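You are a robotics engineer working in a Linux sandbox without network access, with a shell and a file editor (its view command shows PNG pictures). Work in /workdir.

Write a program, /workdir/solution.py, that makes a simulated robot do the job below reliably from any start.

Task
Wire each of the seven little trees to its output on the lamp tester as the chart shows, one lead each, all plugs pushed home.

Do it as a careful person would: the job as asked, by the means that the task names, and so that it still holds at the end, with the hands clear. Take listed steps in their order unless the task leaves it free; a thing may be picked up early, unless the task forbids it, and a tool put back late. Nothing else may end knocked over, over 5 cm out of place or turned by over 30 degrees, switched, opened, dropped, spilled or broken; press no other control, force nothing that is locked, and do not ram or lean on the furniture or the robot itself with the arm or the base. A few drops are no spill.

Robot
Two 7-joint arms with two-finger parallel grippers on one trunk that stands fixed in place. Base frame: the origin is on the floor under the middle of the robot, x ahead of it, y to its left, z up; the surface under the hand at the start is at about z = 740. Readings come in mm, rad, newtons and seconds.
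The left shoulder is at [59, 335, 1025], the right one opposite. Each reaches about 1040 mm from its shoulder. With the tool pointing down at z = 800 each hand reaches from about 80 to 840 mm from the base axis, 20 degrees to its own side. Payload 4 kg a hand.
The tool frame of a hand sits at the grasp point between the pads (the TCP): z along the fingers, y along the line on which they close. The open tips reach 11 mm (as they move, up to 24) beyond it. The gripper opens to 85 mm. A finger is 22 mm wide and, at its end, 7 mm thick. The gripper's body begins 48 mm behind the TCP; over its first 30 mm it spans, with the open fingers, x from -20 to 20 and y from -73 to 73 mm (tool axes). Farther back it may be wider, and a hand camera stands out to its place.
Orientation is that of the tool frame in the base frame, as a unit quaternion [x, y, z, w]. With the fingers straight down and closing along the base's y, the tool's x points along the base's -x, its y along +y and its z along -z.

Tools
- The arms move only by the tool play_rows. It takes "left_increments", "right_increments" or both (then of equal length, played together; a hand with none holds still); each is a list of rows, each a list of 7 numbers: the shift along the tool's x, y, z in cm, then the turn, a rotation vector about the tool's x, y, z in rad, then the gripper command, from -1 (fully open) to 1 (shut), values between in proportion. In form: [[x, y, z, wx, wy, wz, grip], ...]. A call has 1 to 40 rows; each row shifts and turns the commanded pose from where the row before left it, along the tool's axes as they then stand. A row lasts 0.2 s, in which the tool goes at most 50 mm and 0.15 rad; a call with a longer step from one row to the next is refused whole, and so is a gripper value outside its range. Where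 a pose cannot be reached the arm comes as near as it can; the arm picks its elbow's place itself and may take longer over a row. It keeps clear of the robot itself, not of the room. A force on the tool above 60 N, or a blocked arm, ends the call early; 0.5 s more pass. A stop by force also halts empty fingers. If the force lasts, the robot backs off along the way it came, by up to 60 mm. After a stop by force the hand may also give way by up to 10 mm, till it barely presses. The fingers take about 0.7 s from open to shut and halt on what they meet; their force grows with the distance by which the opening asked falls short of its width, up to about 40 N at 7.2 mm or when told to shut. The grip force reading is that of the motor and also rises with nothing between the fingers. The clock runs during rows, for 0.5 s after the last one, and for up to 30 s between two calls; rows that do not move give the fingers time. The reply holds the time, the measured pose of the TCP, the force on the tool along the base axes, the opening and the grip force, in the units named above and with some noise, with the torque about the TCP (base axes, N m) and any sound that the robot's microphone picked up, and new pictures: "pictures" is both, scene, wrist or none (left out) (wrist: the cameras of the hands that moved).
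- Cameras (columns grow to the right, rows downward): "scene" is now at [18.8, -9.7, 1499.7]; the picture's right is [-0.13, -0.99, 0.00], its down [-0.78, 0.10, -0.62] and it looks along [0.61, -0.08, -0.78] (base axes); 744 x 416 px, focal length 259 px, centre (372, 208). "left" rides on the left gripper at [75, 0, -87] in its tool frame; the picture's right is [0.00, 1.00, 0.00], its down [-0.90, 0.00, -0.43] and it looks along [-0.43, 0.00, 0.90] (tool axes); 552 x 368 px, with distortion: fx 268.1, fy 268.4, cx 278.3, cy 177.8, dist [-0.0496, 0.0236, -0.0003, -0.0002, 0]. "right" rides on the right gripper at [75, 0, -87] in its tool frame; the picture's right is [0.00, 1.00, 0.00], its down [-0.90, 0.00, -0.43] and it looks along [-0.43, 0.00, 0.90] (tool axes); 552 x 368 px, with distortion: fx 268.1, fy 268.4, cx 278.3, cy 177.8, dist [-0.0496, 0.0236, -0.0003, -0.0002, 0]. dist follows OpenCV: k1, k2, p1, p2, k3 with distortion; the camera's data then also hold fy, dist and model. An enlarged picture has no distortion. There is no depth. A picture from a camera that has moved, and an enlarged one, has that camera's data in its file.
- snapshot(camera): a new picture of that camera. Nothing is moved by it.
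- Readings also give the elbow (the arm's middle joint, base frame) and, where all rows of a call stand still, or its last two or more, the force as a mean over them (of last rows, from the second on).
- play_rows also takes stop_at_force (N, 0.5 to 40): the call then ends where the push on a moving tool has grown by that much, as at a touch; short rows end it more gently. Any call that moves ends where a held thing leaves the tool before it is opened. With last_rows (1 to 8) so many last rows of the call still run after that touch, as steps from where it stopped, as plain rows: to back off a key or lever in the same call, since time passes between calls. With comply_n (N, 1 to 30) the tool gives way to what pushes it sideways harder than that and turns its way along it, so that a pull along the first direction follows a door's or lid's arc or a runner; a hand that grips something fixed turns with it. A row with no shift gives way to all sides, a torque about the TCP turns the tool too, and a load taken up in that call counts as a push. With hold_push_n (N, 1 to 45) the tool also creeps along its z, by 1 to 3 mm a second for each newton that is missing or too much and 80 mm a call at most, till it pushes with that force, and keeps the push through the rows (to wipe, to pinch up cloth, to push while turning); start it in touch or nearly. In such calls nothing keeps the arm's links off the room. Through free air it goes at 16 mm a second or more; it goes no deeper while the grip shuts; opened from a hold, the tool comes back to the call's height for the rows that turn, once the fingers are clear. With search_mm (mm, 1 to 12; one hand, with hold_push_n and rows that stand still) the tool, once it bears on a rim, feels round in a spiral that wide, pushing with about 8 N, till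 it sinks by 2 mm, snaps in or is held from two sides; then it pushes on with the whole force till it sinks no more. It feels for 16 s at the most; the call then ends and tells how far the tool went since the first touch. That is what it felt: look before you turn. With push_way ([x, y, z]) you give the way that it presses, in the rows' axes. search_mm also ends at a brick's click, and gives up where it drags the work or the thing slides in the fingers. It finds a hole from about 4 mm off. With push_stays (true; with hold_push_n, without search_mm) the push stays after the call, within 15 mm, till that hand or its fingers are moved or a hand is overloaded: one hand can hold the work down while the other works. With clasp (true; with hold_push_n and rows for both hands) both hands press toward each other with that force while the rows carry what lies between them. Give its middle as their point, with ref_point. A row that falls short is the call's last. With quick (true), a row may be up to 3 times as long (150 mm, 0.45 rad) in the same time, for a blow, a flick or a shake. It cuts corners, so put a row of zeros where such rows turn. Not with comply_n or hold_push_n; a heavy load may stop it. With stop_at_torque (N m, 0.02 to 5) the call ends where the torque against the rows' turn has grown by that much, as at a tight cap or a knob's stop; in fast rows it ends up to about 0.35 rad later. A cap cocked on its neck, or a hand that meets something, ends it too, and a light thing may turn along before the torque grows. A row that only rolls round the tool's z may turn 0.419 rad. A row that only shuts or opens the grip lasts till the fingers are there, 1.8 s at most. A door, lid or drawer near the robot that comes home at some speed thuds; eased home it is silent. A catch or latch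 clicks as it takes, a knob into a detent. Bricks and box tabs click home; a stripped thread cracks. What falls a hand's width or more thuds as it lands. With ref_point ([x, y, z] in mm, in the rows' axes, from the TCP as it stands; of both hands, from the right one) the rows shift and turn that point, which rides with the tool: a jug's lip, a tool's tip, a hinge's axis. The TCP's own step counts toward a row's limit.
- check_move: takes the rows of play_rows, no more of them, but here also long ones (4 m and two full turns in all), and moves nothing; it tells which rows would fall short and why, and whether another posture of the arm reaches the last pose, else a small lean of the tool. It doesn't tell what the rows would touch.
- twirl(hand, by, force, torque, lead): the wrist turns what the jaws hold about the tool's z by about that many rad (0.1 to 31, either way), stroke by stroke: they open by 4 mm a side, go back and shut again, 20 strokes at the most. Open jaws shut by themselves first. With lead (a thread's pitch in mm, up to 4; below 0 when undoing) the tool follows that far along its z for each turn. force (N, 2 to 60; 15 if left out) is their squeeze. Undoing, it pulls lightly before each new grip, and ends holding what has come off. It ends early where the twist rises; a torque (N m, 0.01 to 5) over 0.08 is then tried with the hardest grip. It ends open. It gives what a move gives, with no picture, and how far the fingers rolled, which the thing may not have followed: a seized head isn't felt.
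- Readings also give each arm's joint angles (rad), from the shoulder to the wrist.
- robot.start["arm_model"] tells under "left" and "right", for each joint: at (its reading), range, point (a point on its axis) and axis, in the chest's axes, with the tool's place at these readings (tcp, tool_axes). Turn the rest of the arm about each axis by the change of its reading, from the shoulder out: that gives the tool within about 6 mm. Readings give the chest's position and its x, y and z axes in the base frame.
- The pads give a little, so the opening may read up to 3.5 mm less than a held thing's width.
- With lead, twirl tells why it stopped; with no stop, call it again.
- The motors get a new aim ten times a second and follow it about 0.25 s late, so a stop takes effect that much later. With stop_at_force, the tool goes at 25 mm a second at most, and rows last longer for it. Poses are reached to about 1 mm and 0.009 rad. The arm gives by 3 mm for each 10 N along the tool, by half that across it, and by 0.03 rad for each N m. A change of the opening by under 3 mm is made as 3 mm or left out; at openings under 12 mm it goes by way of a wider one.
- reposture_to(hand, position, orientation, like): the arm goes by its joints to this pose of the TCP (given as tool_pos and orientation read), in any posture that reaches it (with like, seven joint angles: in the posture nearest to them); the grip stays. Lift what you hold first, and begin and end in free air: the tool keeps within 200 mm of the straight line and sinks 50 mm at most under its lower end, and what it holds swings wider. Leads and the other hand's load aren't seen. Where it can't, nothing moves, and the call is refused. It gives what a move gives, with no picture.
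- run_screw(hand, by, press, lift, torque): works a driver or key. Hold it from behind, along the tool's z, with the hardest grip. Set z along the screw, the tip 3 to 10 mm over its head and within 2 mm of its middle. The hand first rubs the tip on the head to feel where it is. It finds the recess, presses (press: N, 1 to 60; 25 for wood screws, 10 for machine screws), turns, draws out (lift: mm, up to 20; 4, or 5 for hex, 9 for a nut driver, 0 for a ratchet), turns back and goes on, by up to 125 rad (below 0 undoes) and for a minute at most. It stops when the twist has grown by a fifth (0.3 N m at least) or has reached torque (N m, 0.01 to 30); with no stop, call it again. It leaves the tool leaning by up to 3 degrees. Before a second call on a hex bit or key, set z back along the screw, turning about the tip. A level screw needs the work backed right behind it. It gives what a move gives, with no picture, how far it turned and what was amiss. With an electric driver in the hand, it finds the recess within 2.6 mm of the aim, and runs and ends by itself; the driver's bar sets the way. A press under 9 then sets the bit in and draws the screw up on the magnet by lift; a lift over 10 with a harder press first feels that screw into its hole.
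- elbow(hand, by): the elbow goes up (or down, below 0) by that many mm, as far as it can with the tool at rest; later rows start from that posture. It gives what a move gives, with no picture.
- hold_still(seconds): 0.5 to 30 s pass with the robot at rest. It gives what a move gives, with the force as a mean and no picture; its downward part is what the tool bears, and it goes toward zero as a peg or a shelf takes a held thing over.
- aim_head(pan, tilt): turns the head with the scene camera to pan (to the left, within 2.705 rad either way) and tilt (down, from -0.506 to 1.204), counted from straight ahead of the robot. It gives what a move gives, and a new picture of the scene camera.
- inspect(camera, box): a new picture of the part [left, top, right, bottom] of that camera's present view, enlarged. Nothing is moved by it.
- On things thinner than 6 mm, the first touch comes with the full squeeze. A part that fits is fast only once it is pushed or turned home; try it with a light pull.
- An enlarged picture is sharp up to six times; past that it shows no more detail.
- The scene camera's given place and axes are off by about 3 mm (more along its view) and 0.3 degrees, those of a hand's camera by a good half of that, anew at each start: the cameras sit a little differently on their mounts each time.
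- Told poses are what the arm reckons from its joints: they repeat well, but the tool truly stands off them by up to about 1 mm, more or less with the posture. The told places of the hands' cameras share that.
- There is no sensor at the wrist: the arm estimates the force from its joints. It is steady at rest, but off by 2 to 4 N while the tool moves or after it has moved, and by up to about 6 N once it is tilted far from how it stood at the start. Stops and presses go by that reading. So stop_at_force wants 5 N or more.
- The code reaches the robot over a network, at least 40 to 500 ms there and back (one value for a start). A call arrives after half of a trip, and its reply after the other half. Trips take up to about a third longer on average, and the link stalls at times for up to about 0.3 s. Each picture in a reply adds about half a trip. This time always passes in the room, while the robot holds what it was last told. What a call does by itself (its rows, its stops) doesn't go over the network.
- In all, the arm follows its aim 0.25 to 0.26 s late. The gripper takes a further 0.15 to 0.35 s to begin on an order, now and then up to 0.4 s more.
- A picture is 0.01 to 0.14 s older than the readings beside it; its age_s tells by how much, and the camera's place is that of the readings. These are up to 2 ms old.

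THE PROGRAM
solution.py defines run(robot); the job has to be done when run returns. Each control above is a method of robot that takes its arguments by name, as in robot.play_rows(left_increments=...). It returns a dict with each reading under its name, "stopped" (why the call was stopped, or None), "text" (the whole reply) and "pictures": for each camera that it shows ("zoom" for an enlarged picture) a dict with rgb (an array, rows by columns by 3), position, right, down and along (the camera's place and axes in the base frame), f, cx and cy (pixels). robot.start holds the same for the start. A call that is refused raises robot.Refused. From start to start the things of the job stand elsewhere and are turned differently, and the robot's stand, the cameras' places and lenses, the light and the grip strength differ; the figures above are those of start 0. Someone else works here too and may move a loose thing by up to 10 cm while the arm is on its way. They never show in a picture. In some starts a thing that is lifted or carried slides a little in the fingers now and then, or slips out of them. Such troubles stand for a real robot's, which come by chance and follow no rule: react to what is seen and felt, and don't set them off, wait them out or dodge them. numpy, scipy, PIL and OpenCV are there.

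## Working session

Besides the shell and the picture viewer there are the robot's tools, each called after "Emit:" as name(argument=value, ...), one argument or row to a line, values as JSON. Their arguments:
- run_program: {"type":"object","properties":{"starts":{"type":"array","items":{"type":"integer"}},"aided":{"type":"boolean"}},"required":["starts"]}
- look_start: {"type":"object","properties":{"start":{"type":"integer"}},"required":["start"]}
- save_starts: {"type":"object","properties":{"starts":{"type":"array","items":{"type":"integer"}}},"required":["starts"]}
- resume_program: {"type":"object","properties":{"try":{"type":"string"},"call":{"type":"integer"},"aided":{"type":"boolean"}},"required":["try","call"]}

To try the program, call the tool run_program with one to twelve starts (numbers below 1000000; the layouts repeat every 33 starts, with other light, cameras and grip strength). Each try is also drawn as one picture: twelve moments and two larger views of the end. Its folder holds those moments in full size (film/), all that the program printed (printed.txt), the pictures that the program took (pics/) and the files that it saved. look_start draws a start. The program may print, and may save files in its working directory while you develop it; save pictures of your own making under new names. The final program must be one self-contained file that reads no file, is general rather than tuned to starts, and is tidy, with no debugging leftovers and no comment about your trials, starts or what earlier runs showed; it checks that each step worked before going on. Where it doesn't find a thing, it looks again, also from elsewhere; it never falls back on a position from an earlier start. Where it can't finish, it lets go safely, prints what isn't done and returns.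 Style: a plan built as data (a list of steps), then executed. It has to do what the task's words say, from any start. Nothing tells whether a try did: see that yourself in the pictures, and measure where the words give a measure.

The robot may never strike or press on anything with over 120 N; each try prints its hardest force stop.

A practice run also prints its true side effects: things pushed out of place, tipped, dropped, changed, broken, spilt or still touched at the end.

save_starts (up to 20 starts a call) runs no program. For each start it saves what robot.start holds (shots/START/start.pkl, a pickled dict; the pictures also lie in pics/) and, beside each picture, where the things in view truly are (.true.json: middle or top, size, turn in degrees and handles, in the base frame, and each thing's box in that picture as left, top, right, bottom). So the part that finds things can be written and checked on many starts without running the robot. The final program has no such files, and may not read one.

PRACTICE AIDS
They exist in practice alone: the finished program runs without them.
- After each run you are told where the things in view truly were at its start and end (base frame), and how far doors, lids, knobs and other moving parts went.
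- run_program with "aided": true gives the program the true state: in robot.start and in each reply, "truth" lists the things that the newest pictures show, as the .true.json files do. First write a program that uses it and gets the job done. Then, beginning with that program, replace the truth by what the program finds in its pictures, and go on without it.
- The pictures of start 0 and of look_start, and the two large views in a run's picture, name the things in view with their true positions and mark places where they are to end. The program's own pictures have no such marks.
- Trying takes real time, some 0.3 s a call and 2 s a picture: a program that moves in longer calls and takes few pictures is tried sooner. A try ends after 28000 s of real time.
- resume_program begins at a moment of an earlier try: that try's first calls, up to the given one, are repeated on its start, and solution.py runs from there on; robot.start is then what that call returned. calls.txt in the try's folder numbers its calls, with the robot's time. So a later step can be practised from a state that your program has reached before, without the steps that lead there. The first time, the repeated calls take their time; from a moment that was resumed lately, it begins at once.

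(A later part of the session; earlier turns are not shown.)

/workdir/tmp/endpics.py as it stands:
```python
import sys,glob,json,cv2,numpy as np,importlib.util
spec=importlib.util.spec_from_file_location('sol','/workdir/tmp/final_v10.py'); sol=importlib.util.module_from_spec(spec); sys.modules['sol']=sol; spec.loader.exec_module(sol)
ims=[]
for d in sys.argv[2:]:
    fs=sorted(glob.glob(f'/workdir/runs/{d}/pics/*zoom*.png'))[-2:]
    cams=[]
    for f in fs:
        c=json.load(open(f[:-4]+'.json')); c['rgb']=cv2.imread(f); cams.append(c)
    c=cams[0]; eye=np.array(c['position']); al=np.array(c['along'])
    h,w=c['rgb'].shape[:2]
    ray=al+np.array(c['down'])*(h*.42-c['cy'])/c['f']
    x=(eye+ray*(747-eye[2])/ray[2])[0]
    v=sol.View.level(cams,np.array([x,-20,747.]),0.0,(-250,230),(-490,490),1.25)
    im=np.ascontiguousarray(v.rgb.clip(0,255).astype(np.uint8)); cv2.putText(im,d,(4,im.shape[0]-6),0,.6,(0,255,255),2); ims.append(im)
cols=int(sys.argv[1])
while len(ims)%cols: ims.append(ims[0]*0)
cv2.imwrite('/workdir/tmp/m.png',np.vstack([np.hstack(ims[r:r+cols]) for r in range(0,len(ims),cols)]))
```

View /workdir/tmp/m.png

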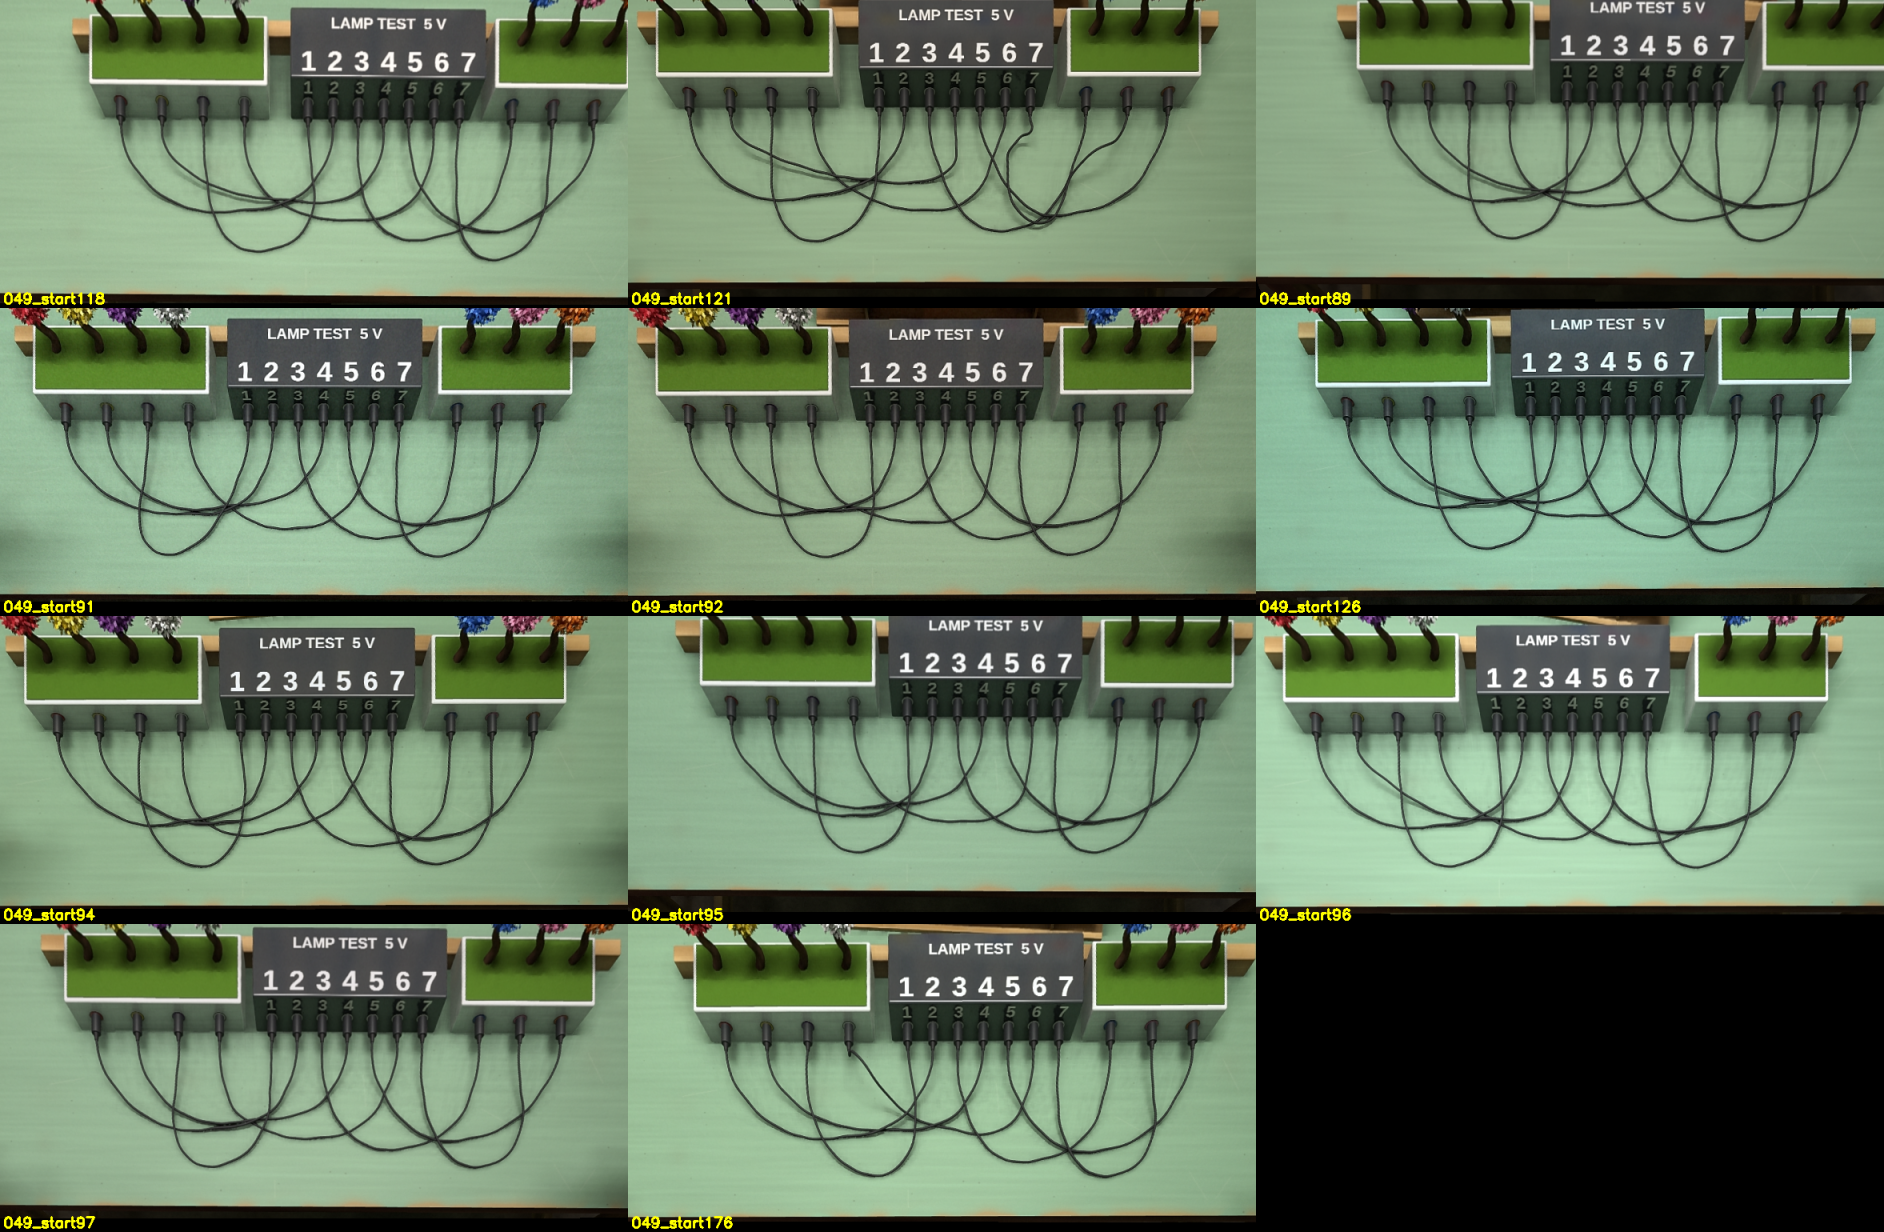

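Emit:
run_program(
  starts=[152,154,185,187,106,98,100,104,108,117,122,124],
)

```text
start 152: the program ran to its end; ended at 916 s after 359 calls; force stops 0; side effects: none; picture: runs/050_start152/film.png
truly, at the start (base frame, mm): test lead middle [641.0, 216.0, 743.0]; lead plug middle [643.0, 459.0, 747.0], turned 1.0 degrees; lead plug middle [598.0, -22.0, 747.0], turned 163.0 degrees; test lead middle [658.0, 7.0, 742.0]; lead plug middle [669.0, 251.0, 747.0], turned 177.0 degrees; lead plug middle [648.0, -236.0, 747.0], turned -2.0 degrees; test lead middle [582.0, 92.0, 743.0]; lead plug middle [573.0, 336.0, 747.0], turned 3.0 degrees; lead plug middle [590.0, -151.0, 747.0], turned -179.0 degrees; test lead middle [604.0, -120.0, 743.0]; lead plug middle [612.0, 124.0, 747.0], turned -2.0 degrees; lead plug middle [593.0, -364.0, 747.0], turned 177.0 degrees; test lead middle [563.0, 20.0, 742.0]; lead plug middle [556.0, 264.0, 747.0], turned -179.0 degrees; lead plug middle [571.0, -224.0, 747.0], turned 2.0 degrees; test lead middle [668.0, -141.0, 743.0]
truly, at the end (base frame, mm): test lead middle [612.0, 157.0, 752.0]; lead plug middle [737.0, 92.0, 770.0], turned -88.0 degrees; lead plug middle [737.0, 237.0, 770.0], turned 94.0 degrees; test lead middle [633.0, 206.0, 753.0]; lead plug middle [737.0, 54.0, 770.0], turned -87.0 degrees; lead plug middle [737.0, 361.0, 770.0], turned 92.0 degrees; test lead middle [639.0, 133.0, 752.0]; lead plug middle [737.0, -22.0, 770.0], turned -90.0 degrees; lead plug middle [737.0, 298.0, 770.0], turned -90.0 degrees; test lead middle [630.0, -200.0, 753.0]; lead plug middle [737.0, -349.0, 770.0], turned 81.0 degrees; lead plug middle [737.0, -60.0, 770.0], turned -91.0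 degrees; test lead middle [620.0, -108.0, 751.0]; lead plug middle [737.0, -225.0, 770.0], turned -86.0 degrees; lead plug middle [737.0, 16.0, 770.0], turned -90.0 degrees; test lead middle [612.0, -211.0, 753.0]
All seven trees are wired.

start 154: the program ran to its end; ended at 950 s after 368 calls; force stops 0; side effects: none; picture: runs/050_start154/film.png
truly, at the start (base frame, mm): test lead middle [433.0, 73.0, 743.0]; lead plug middle [431.0, 317.0, 747.0], turned 180.0 degrees; lead plug middle [435.0, -171.0, 747.0], turned 1.0 degrees; test lead middle [455.0, -98.0, 742.0]; lead plug middle [437.0, 145.0, 747.0], turned -176.0 degrees; lead plug middle [474.0, -341.0, 747.0], turned 5.0 degrees; test lead middle [490.0, 45.0, 743.0]; lead plug middle [506.0, 289.0, 747.0], turned -3.0 degrees; lead plug middle [472.0, -198.0, 747.0], turned 175.0 degrees; test lead middle [609.0, -39.0, 756.0]; lead plug middle [678.0, 180.0, 807.0], turned -23.0 degrees; lead plug middle [592.0, -277.0, 747.0], turned -179.0 degrees; test lead middle [556.0, 47.0, 742.0]; lead plug middle [565.0, 291.0, 747.0], turned 177.0 degrees; lead plug middle [548.0, -196.0, 747.0], turned -1.0 degrees; test lead middle [577.0, -104.0, 743.0]
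truly, at the end (base frame, mm): test lead middle [512.0, 168.0, 752.0]; lead plug middle [637.0, 86.0, 770.0], turned 90.0 degrees; lead plug middle [637.0, 237.0, 770.0], turned 92.0 degrees; test lead middle [512.0, -226.0, 751.0]; lead plug middle [637.0, -304.0, 770.0], turned 85.0 degrees; lead plug middle [637.0, -142.0, 770.0], turned 106.0 degrees; test lead middle [539.0, 133.0, 751.0]; lead plug middle [637.0, -28.0, 770.0], turned 88.0 degrees; lead plug middle [637.0, 299.0, 770.0], turned 92.0 degrees; test lead middle [560.0, 43.0, 754.0]; lead plug middle [637.0, 174.0, 770.0], turned 84.0 degrees; lead plug middle [637.0, -104.0, 770.0], turned -91.0 degrees; test lead middle [530.0, -96.0, 748.0]; lead plug middle [637.0, -242.0, 770.0], turned 90.0 degrees; lead plug middle [637.0, 10.0, 770.0], turned 99.0 degrees; test lead middle [533.0, -215.0, 751.0]
All seven trees are wired.

start 185: the program ran to its end; ended at 971 s after 392 calls; force stops 0; side effects: none; picture: runs/050_start185/film.png
truly, at the start (base frame, mm): test lead middle [641.0, 216.0, 743.0]; lead plug middle [643.0, 459.0, 747.0], turned 1.0 degrees; lead plug middle [598.0, -22.0, 747.0], turned 163.0 degrees; test lead middle [658.0, 7.0, 742.0]; lead plug middle [669.0, 251.0, 747.0], turned 177.0 degrees; lead plug middle [648.0, -236.0, 747.0], turned -2.0 degrees; test lead middle [582.0, 92.0, 743.0]; lead plug middle [573.0, 336.0, 747.0], turned 3.0 degrees; lead plug middle [590.0, -151.0, 747.0], turned -179.0 degrees; test lead middle [604.0, -120.0, 743.0]; lead plug middle [612.0, 124.0, 747.0], turned -2.0 degrees; lead plug middle [593.0, -364.0, 747.0], turned 177.0 degrees; test lead middle [563.0, 20.0, 742.0]; lead plug middle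 [556.0, 264.0, 747.0], turned -179.0 degrees; lead plug middle [571.0, -224.0, 747.0], turned 2.0 degrees; test lead middle [668.0, -141.0, 743.0]
truly, at the end (base frame, mm): test lead middle [635.0, 203.0, 752.0]; lead plug middle [737.0, 57.0, 770.0], turned -90.0 degrees; lead plug middle [737.0, 360.0, 770.0], turned -90.0 degrees; test lead middle [619.0, 192.0, 752.0]; lead plug middle [737.0, 95.0, 770.0], turned -88.0 degrees; lead plug middle [737.0, 236.0, 770.0], turned 92.0 degrees; test lead middle [641.0, 132.0, 752.0]; lead plug middle [737.0, -19.0, 770.0], turned -90.0 degrees; lead plug middle [737.0, 298.0, 770.0], turned -90.0 degrees; test lead middle [612.0, -205.0, 751.0]; lead plug middle [737.0, -288.0, 770.0], turned 86.0 degrees; lead plug middle [737.0, -133.0, 770.0], turned 113.0 degrees; test lead middle [700.0, -131.0, 764.0]; lead plug middle [737.0, -226.0, 770.0], turned -92.0 degrees; lead plug middle [737.0, 19.0, 770.0], turned -90.0 degrees; test lead middle [630.0, -206.0, 752.0]
push a plug home into socket 1 of the short trough: the cord is not where it was
All seven trees are wired.

start 187: the program ran to its end; ended at 984 s after 391 calls; force stops 0; side effects: none; picture: runs/050_start187/film.png
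truly, at the start (base frame, mm): test lead middle [433.0, 72.0, 743.0]; lead plug middle [432.0, 316.0, 747.0], turned 180.0 degrees; lead plug middle [435.0, -172.0, 747.0], turned 1.0 degrees; test lead middle [455.0, -98.0, 742.0]; lead plug middle [437.0, 145.0, 747.0], turned -176.0 degrees; lead plug middle [474.0, -341.0, 747.0], turned 5.0 degrees; test lead middle [490.0, 45.0, 743.0]; lead plug middle [506.0, 289.0, 747.0], turned -3.0 degrees; lead plug middle [472.0, -198.0, 747.0], turned 175.0 degrees; test lead middle [608.0, -38.0, 757.0]; lead plug middle [675.0, 183.0, 807.0], turned -23.0 degrees; lead plug middle [592.0, -277.0, 747.0], turned -179.0 degrees; test lead middle [556.0, 47.0, 742.0]; lead plug middle [565.0, 291.0, 747.0], turned 177.0 degrees; lead plug middle [548.0, -196.0, 747.0], turned -1.0 degrees; test lead middle [577.0, -104.0, 743.0]
truly, at the end (base frame, mm): test lead middle [516.0, 162.0, 749.0]; lead plug middle [637.0, 90.0, 770.0], turned 84.0 degrees; lead plug middle [637.0, 242.0, 770.0], turned 90.0 degrees; test lead middle [512.0, -223.0, 752.0]; lead plug middle [637.0, -298.0, 770.0], turned 87.0 degrees; lead plug middle [637.0, -138.0, 770.0], turned -91.0 degrees; test lead middle [544.0, 147.0, 750.0]; lead plug middle [637.0, -24.0, 770.0], turned -87.0 degrees; lead plug middle [637.0, 304.0, 770.0], turned 110.0 degrees; test lead middle [553.0, 49.0, 751.0]; lead plug middle [637.0, 180.0, 770.0], turned -88.0 degrees; lead plug middle [637.0, -100.0, 770.0], turned -91.0 degrees; test lead middle [522.0, -112.0, 750.0]; lead plug middle [637.0, -236.0, 770.0], turned 87.0 degrees; lead plug middle [637.0, 14.0, 770.0], turned 94.0 degrees; test lead middle [532.0, -211.0, 752.0]
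push a plug home into socket 2 of the long trough: no cord can be pinched or raked
All seven trees are wired.

start 106: the program ran to its end; ended at 1221 s after 483 calls; force stops 2, the hardest at 74 N; side effects: lamp trough was pushed out of place; lamp tester was pushed out of place; picture: runs/050_start106/film.png
truly, at the start (base frame, mm): test lead middle [499.0, 170.0, 743.0]; lead plug middle [556.0, 405.0, 747.0], turned -18.0 degrees; lead plug middle [428.0, -60.0, 747.0], turned 176.0 degrees; test lead middle [439.0, -104.0, 742.0]; lead plug middle [450.0, 140.0, 747.0], turned 175.0 degrees; lead plug middle [432.0, -348.0, 747.0], turned -2.0 degrees; test lead middle [508.0, 27.0, 743.0]; lead plug middle [508.0, 268.0, 747.0], turned 2.0 degrees; lead plug middle [483.0, -215.0, 747.0], turned 178.0 degrees; test lead middle [543.0, -79.0, 743.0]; lead plug middle [582.0, 160.0, 747.0], turned -3.0 degrees; lead plug middle [452.0, -301.0, 747.0], turned 146.0 degrees; test lead middle [532.0, -5.0, 762.0]; lead plug middle [458.0, 210.0, 747.0], turned -172.0 degrees; lead plug middle [694.0, -85.0, 817.0], turned 110.0 degrees; test lead middle [546.0, -188.0, 743.0]
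truly, at the end (base frame, mm): test lead middle [431.0, -232.0, 751.0]; lead plug middle [513.0, -284.0, 773.0], turned 177.0 degrees; lead plug middle [472.0, -27.0, 770.0], turned 143.0 degrees; test lead middle [553.0, -397.0, 780.0]; lead plug middle [617.0, -273.0, 823.0], turned -78.0 degrees; lead plug middle [563.0, -360.0, 758.0], turned -169.0 degrees; test lead middle [551.0, -279.0, 799.0]; lead plug middle [475.0, -283.0, 774.0], turned -8.0 degrees; lead plug middle [567.0, -106.0, 770.0], turned 78.0 degrees; test lead middle [541.0, -420.0, 759.0]; lead plug middle [636.0, -474.0, 770.0], turned 86.0 degrees; lead plug middle [627.0, -287.0, 772.0], turned -5.0 degrees; test lead middle [537.0, -232.0, 752.0]; lead plug middle [663.0, -289.0, 771.0], turned 173.0 degrees; lead plug middle [615.0, -146.0, 770.0], turned 139.0 degrees; test lead middle [577.0, -444.0, 761.0]
push a plug home into socket 5 of the tester: the lead is caught or has slipped
push a plug home into socket 5 of the tester: the lead is caught or has slipped
push a plug home into socket 5 of the tester: the lead is caught or has slipped
push a plug home into socket 7 of the tester: the lead is caught or has slipped
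push a plug home into socket 7 of the tester: the right hand was stopped: stopped in row 2 (right hand): the force on the tool passed its limit at 60 N (the readings are from after the stop); the commanded pose is now the measured one
look at the table: the tester is not to be seen
look at the table: the tester is not to be seen
look at the table: the tester is not to be seen
look at the table: the tester is not to be seen
look at the table: the tester is not to be seen
Not done: push a plug home into socket 7 of the tester
Not done: push a plug home into socket 2 of the short trough

start 98: the program ran to its end; ended at 922 s after 353 calls; force stops 0; side effects: none; picture: runs/050_start98/film.png
truly, at the start (base frame, mm): test lead middle [482.0, 146.0, 743.0]; lead plug middle [494.0, 390.0, 747.0], turned 177.0 degrees; lead plug middle [472.0, -98.0, 747.0], turned -2.0 degrees; test lead middle [487.0, -177.0, 742.0]; lead plug middle [492.0, 67.0, 747.0], turned 179.0 degrees; lead plug middle [485.0, -421.0, 747.0], turned 0.0 degrees; test lead middle [512.0, 27.0, 743.0]; lead plug middle [512.0, 271.0, 747.0], turned -8.0 degrees; lead plug middle [527.0, -216.0, 747.0], turned -177.0 degrees; test lead middle [581.0, -87.0, 743.0]; lead plug middle [559.0, 156.0, 747.0], turned 4.0 degrees; lead plug middle [603.0, -330.0, 747.0], turned -176.0 degrees; test lead middle [585.0, 87.0, 743.0]; lead plug middle [573.0, 331.0, 747.0], turned -177.0 degrees; lead plug middle [607.0, -155.0, 747.0], turned 5.0 degrees; test lead middle [567.0, -161.0, 743.0]
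truly, at the end (base frame, mm): test lead middle [561.0, 115.0, 752.0]; lead plug middle [687.0, 35.0, 770.0], turned 89.0 degrees; lead plug middle [687.0, 186.0, 770.0], turned 91.0 degrees; test lead middle [561.0, -266.0, 752.0]; lead plug middle [687.0, -345.0, 770.0], turned 90.0 degrees; lead plug middle [687.0, -193.0, 770.0], turned 93.0 degrees; test lead middle [592.0, 80.0, 752.0]; lead plug middle [687.0, -79.0, 770.0], turned -89.0 degrees; lead plug middle [687.0, 248.0, 770.0], turned -90.0 degrees; test lead middle [579.0, -11.0, 751.0]; lead plug middle [687.0, -155.0, 770.0], turned -89.0 degrees; lead plug middle [687.0, 124.0, 770.0], turned -92.0 degrees; test lead middle [585.0, 151.0, 752.0]; lead plug middle [687.0, -3.0, 770.0], turned 89.0 degrees; lead plug middle [687.0, 310.0, 770.0], turned 91.0 degrees; test lead middle [582.0, -260.0, 755.0]
All seven trees are wired.

start 100: the program ran to its end; ended at 915 s after 352 calls; force stops 0; side effects: none; picture: runs/050_start100/film.png
truly, at the start (base frame, mm): test lead middle [414.0, 51.0, 743.0]; lead plug middle [414.0, 295.0, 747.0], turned 180.0 degrees; lead plug middle [415.0, -193.0, 747.0], turned 1.0 degrees; test lead middle [470.0, -10.0, 742.0]; lead plug middle [450.0, 233.0, 747.0], turned -176.0 degrees; lead plug middle [492.0, -253.0, 747.0], turned 5.0 degrees; test lead middle [469.0, 124.0, 743.0]; lead plug middle [446.0, 367.0, 747.0], turned 6.0 degrees; lead plug middle [491.0, -119.0, 747.0], turned -175.0 degrees; test lead middle [514.0, -75.0, 743.0]; lead plug middle [523.0, 169.0, 747.0], turned -2.0 degrees; lead plug middle [504.0, -319.0, 747.0], turned 177.0 degrees; test lead middle [542.0, 108.0, 742.0]; lead plug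 middle [544.0, 352.0, 747.0], turned 179.0 degrees; lead plug middle [542.0, -136.0, 747.0], turned 0.0 degrees; test lead middle [568.0, -91.0, 743.0]
truly, at the end (base frame, mm): test lead middle [512.0, -216.0, 752.0]; lead plug middle [637.0, -292.0, 770.0], turned -88.0 degrees; lead plug middle [637.0, -142.0, 770.0], turned -91.0 degrees; test lead middle [520.0, -114.0, 751.0]; lead plug middle [637.0, -230.0, 770.0], turned 88.0 degrees; lead plug middle [637.0, 10.0, 770.0], turned 91.0 degrees; test lead middle [514.0, 151.0, 751.0]; lead plug middle [637.0, 86.0, 770.0], turned -89.0 degrees; lead plug middle [637.0, 236.0, 770.0], turned -93.0 degrees; test lead middle [529.0, -207.0, 752.0]; lead plug middle [637.0, -354.0, 770.0], turned 87.0 degrees; lead plug middle [637.0, -66.0, 770.0], turned 91.0 degrees; test lead middle [540.0, 129.0, 751.0]; lead plug middle [637.0, -28.0, 770.0], turned -77.0 degrees; lead plug middle [637.0, 298.0, 770.0], turned 93.0 degrees; test lead middle [536.0, 16.0, 749.0]
All seven trees are wired.

start 104: the program ran to its end; ended at 948 s after 372 calls; force stops 0; side effects: none; picture: runs/050_start104/film.png
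truly, at the start (base frame, mm): test lead middle [480.0, 162.0, 744.0]; lead plug middle [475.0, 404.0, 747.0], turned -179.0 degrees; lead plug middle [550.0, -60.0, 747.0], turned 42.0 degrees; test lead middle [498.0, -125.0, 743.0]; lead plug middle [491.0, 119.0, 747.0], turned -180.0 degrees; lead plug middle [506.0, -368.0, 747.0], turned 1.0 degrees; test lead middle [489.0, -14.0, 743.0]; lead plug middle [507.0, 229.0, 747.0], turned -2.0 degrees; lead plug middle [468.0, -256.0, 747.0], turned 175.0 degrees; test lead middle [563.0, -42.0, 743.0]; lead plug middle [555.0, 202.0, 747.0], turned 2.0 degrees; lead plug middle [569.0, -285.0, 747.0], turned -179.0 degrees; test lead middle [590.0, 135.0, 742.0]; lead plug middle [585.0, 379.0, 747.0], turned -179.0 degrees; lead plug middle [597.0, -109.0, 747.0], turned 2.0 degrees; test lead middle [618.0, -157.0, 743.0]
truly, at the end (base frame, mm): test lead middle [562.0, 167.0, 753.0]; lead plug middle [687.0, 86.0, 770.0], turned 90.0 degrees; lead plug middle [687.0, 236.0, 770.0], turned 90.0 degrees; test lead middle [561.0, -214.0, 752.0]; lead plug middle [687.0, -288.0, 770.0], turned 86.0 degrees; lead plug middle [687.0, -142.0, 770.0], turned 107.0 degrees; test lead middle [592.0, -224.0, 751.0]; lead plug middle [687.0, -349.0, 770.0], turned -89.0 degrees; lead plug middle [687.0, -66.0, 770.0], turned 93.0 degrees; test lead middle [571.0, -105.0, 751.0]; lead plug middle [687.0, -226.0, 770.0], turned 87.0 degrees; lead plug middle [687.0, 10.0, 770.0], turned 92.0 degrees; test lead middle [580.0, 25.0, 749.0]; lead plug middle [687.0, -104.0, 770.0], turned -89.0 degrees; lead plug middle [687.0, 174.0, 770.0], turned -92.0 degrees; test lead middle [587.0, 198.0, 752.0]
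All seven trees are wired.

start 108: the program ran to its end; ended at 992 s after 364 calls; force stops 0; side effects: none; picture: runs/050_start108/film.png
truly, at the start (base frame, mm): test lead middle [432.0, 42.0, 743.0]; lead plug middle [440.0, 286.0, 747.0], turned 178.0 degrees; lead plug middle [427.0, -202.0, 747.0], turned -1.0 degrees; test lead middle [436.0, -148.0, 743.0]; lead plug middle [443.0, 96.0, 747.0], turned -179.0 degrees; lead plug middle [430.0, -392.0, 747.0], turned -1.0 degrees; test lead middle [551.0, -30.0, 743.0]; lead plug middle [559.0, 214.0, 747.0], turned -2.0 degrees; lead plug middle [541.0, -274.0, 747.0], turned 177.0 degrees; test lead middle [508.0, -113.0, 743.0]; lead plug middle [510.0, 131.0, 747.0], turned 0.0 degrees; lead plug middle [504.0, -357.0, 747.0], turned 179.0 degrees; test lead middle [535.0, 83.0, 742.0]; lead plug middle [540.0, 327.0, 747.0], turned 178.0 degrees; lead plug middle [532.0, -161.0, 747.0], turned 0.0 degrees; test lead middle [585.0, -179.0, 743.0]
truly, at the end (base frame, mm): test lead middle [513.0, 114.0, 751.0]; lead plug middle [637.0, 36.0, 770.0], turned 89.0 degrees; lead plug middle [637.0, 186.0, 770.0], turned 92.0 degrees; test lead middle [512.0, -264.0, 751.0]; lead plug middle [637.0, -342.0, 770.0], turned -22.0 degrees; lead plug middle [637.0, -192.0, 770.0], turned -91.0 degrees; test lead middle [522.0, -157.0, 750.0]; lead plug middle [637.0, -280.0, 770.0], turned -86.0 degrees; lead plug middle [637.0, -40.0, 770.0], turned -91.0 degrees; test lead middle [530.0, -11.0, 749.0]; lead plug middle [637.0, -154.0, 770.0], turned -89.0 degrees; lead plug middle [637.0, 124.0, 770.0], turned -91.0 degrees; test lead middle [540.0, 82.0, 751.0]; lead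 plug middle [637.0, -78.0, 770.0], turned 15.0 degrees; lead plug middle [637.0, 248.0, 770.0], turned -96.0 degrees; test lead middle [529.0, -262.0, 751.0]
All seven trees are wired.

start 117: the program ran to its end; ended at 933 s after 366 calls; force stops 0; side effects: none; picture: runs/050_start117/film.png
truly, at the start (base frame, mm): test lead middle [477.0, 200.0, 742.0]; lead plug middle [529.0, 438.0, 747.0], turned 167.0 degrees; lead plug middle [425.0, -37.0, 747.0], turned -7.0 degrees; test lead middle [449.0, -87.0, 743.0]; lead plug middle [447.0, 157.0, 747.0], turned 176.0 degrees; lead plug middle [454.0, -330.0, 747.0], turned 1.0 degrees; test lead middle [494.0, -15.0, 743.0]; lead plug middle [520.0, 222.0, 747.0], turned 10.0 degrees; lead plug middle [477.0, -254.0, 747.0], turned -171.0 degrees; test lead middle [480.0, -138.0, 743.0]; lead plug middle [485.0, 102.0, 747.0], turned -13.0 degrees; lead plug middle [494.0, -379.0, 747.0], turned 175.0 degrees; test lead middle [606.0, 54.0, 743.0]; lead plug middle [560.0, 287.0, 747.0], turned 177.0 degrees; lead plug middle [605.0, -179.0, 747.0], turned -19.0 degrees; test lead middle [558.0, -71.0, 743.0]
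truly, at the end (base frame, mm): test lead middle [545.0, 128.0, 752.0]; lead plug middle [637.0, -27.0, 770.0], turned -88.0 degrees; test lead middle [528.0, -212.0, 752.0]; lead plug middle [637.0, -350.0, 770.0], turned 89.0 degrees; lead plug middle [637.0, -65.0, 770.0], turned 91.0 degrees; test lead middle [532.0, 27.0, 749.0]; lead plug middle [637.0, -103.0, 770.0], turned -89.0 degrees; test lead middle [521.0, -109.0, 751.0]; lead plug middle [637.0, -226.0, 770.0], turned 89.0 degrees; lead plug middle [637.0, 12.0, 770.0], turned 91.0 degrees; test lead middle [511.0, -211.0, 752.0]; lead plug middle [637.0, -288.0, 770.0], turned 89.0 degrees; lead plug middle [637.0, -140.0, 770.0], turned 90.0 degrees; test lead middle [513.0, 152.0, 752.0]; lead plug middle [637.0, 87.0, 770.0], turned 90.0 degrees; lead plug middle [637.0, 238.0, 770.0], turned 91.0 degrees
All seven trees are wired.

start 122: the program ran to its end; ended at 938 s after 374 calls; force stops 0; side effects: none; picture: runs/050_start122/film.png
truly, at the start (base frame, mm): test lead middle [486.0, -59.0, 743.0]; lead plug middle [497.0, 185.0, 747.0], turned 177.0 degrees; lead plug middle [476.0, -302.0, 747.0], turned -2.0 degrees; test lead middle [457.0, -175.0, 742.0]; lead plug middle [449.0, 69.0, 747.0], turned -179.0 degrees; lead plug middle [465.0, -419.0, 747.0], turned 2.0 degrees; test lead middle [540.0, -25.0, 744.0]; lead plug middle [546.0, 219.0, 747.0], turned -2.0 degrees; lead plug middle [529.0, -268.0, 747.0], turned -172.0 degrees; test lead middle [536.0, -146.0, 743.0]; lead plug middle [512.0, 95.0, 747.0], turned 4.0 degrees; lead plug middle [571.0, -386.0, 747.0], turned -174.0 degrees; test lead middle [616.0, 35.0, 744.0]; lead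 plug middle [621.0, 278.0, 747.0], turned 178.0 degrees; lead plug middle [670.0, -196.0, 747.0], turned 30.0 degrees; test lead middle [621.0, -226.0, 743.0]
truly, at the end (base frame, mm): test lead middle [562.0, 64.0, 752.0]; lead plug middle [687.0, -9.0, 770.0], turned -88.0 degrees; lead plug middle [687.0, 142.0, 770.0], turned 143.0 degrees; test lead middle [562.0, -303.0, 752.0]; lead plug middle [687.0, -391.0, 770.0], turned 89.0 degrees; lead plug middle [687.0, -237.0, 770.0], turned 91.0 degrees; test lead middle [581.0, -64.0, 750.0]; lead plug middle [687.0, -199.0, 770.0], turned -90.0 degrees; test lead middle [570.0, -208.0, 751.0]; lead plug middle [687.0, -329.0, 770.0], turned 88.0 degrees; lead plug middle [687.0, -85.0, 770.0], turned -92.0 degrees; test lead middle [586.0, 104.0, 752.0]; lead plug middle [687.0, 266.0, 770.0], turned 91.0 degrees; test lead middle [580.0, -309.0, 752.0]; lead plug middle [687.0, -453.0, 770.0], turned 85.0 degrees; lead plug middle [687.0, -161.0, 770.0], turned -91.0 degrees
All seven trees are wired.

start 124: the program ran to its end; ended at 932 s after 360 calls; force stops 0; side effects: none; picture: runs/050_start124/film.png
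truly, at the start (base frame, mm): test lead middle [299.0, 96.0, 743.0]; lead plug middle [300.0, 340.0, 747.0], turned 179.0 degrees; lead plug middle [300.0, -148.0, 747.0], turned 1.0 degrees; test lead middle [366.0, -25.0, 743.0]; lead plug middle [364.0, 219.0, 747.0], turned -3.0 degrees; lead plug middle [368.0, -269.0, 747.0], turned 180.0 degrees; test lead middle [373.0, 121.0, 743.0]; lead plug middle [362.0, 364.0, 747.0], turned 3.0 degrees; lead plug middle [374.0, -124.0, 747.0], turned 179.0 degrees; test lead middle [417.0, -124.0, 743.0]; lead plug middle [416.0, 120.0, 747.0], turned 1.0 degrees; lead plug middle [416.0, -368.0, 747.0], turned 179.0 degrees; test lead middle [399.0, 52.0, 742.0]; lead plug middle [412.0, 296.0, 747.0], turned 176.0 degrees; lead plug middle [387.0, -192.0, 747.0], turned -3.0 degrees; test lead middle [520.0, -23.0, 743.0]
truly, at the end (base frame, mm): test lead middle [412.0, -218.0, 751.0]; lead plug middle [537.0, -292.0, 770.0], turned 87.0 degrees; lead plug middle [537.0, -143.0, 770.0], turned 91.0 degrees; test lead middle [411.0, 163.0, 752.0]; lead plug middle [537.0, 85.0, 770.0], turned 90.0 degrees; lead plug middle [537.0, 237.0, 770.0], turned 92.0 degrees; test lead middle [440.0, 193.0, 751.0]; lead plug middle [537.0, 47.0, 770.0], turned 87.0 degrees; lead plug middle [537.0, 360.0, 770.0], turned -94.0 degrees; test lead middle [430.0, -207.0, 751.0]; lead plug middle [537.0, -354.0, 770.0], turned 80.0 degrees; lead plug middle [537.0, -67.0, 770.0], turned -90.0 degrees; test lead middle [429.0, 27.0, 749.0]; lead plug middle [537.0, -105.0, 770.0], turned 89.0 degrees; lead plug middle [537.0, 175.0, 770.0], turned 92.0 degrees; test lead middle [422.0, -119.0, 751.0]
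All seven trees are wired.
```

```bash
cd /workdir && cmp solution.py tmp/final_v11.py && echo same && wc -l solution.py && python tmp/endpics.py 3 050_start{152,154,185,187,98,100,104,108,117,122,124} && ls -la tmp/m.png
```

```text
same
1712 solution.py
-rw-r--r-- 1 agent agent 4605184 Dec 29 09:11 tmp/m.png
```

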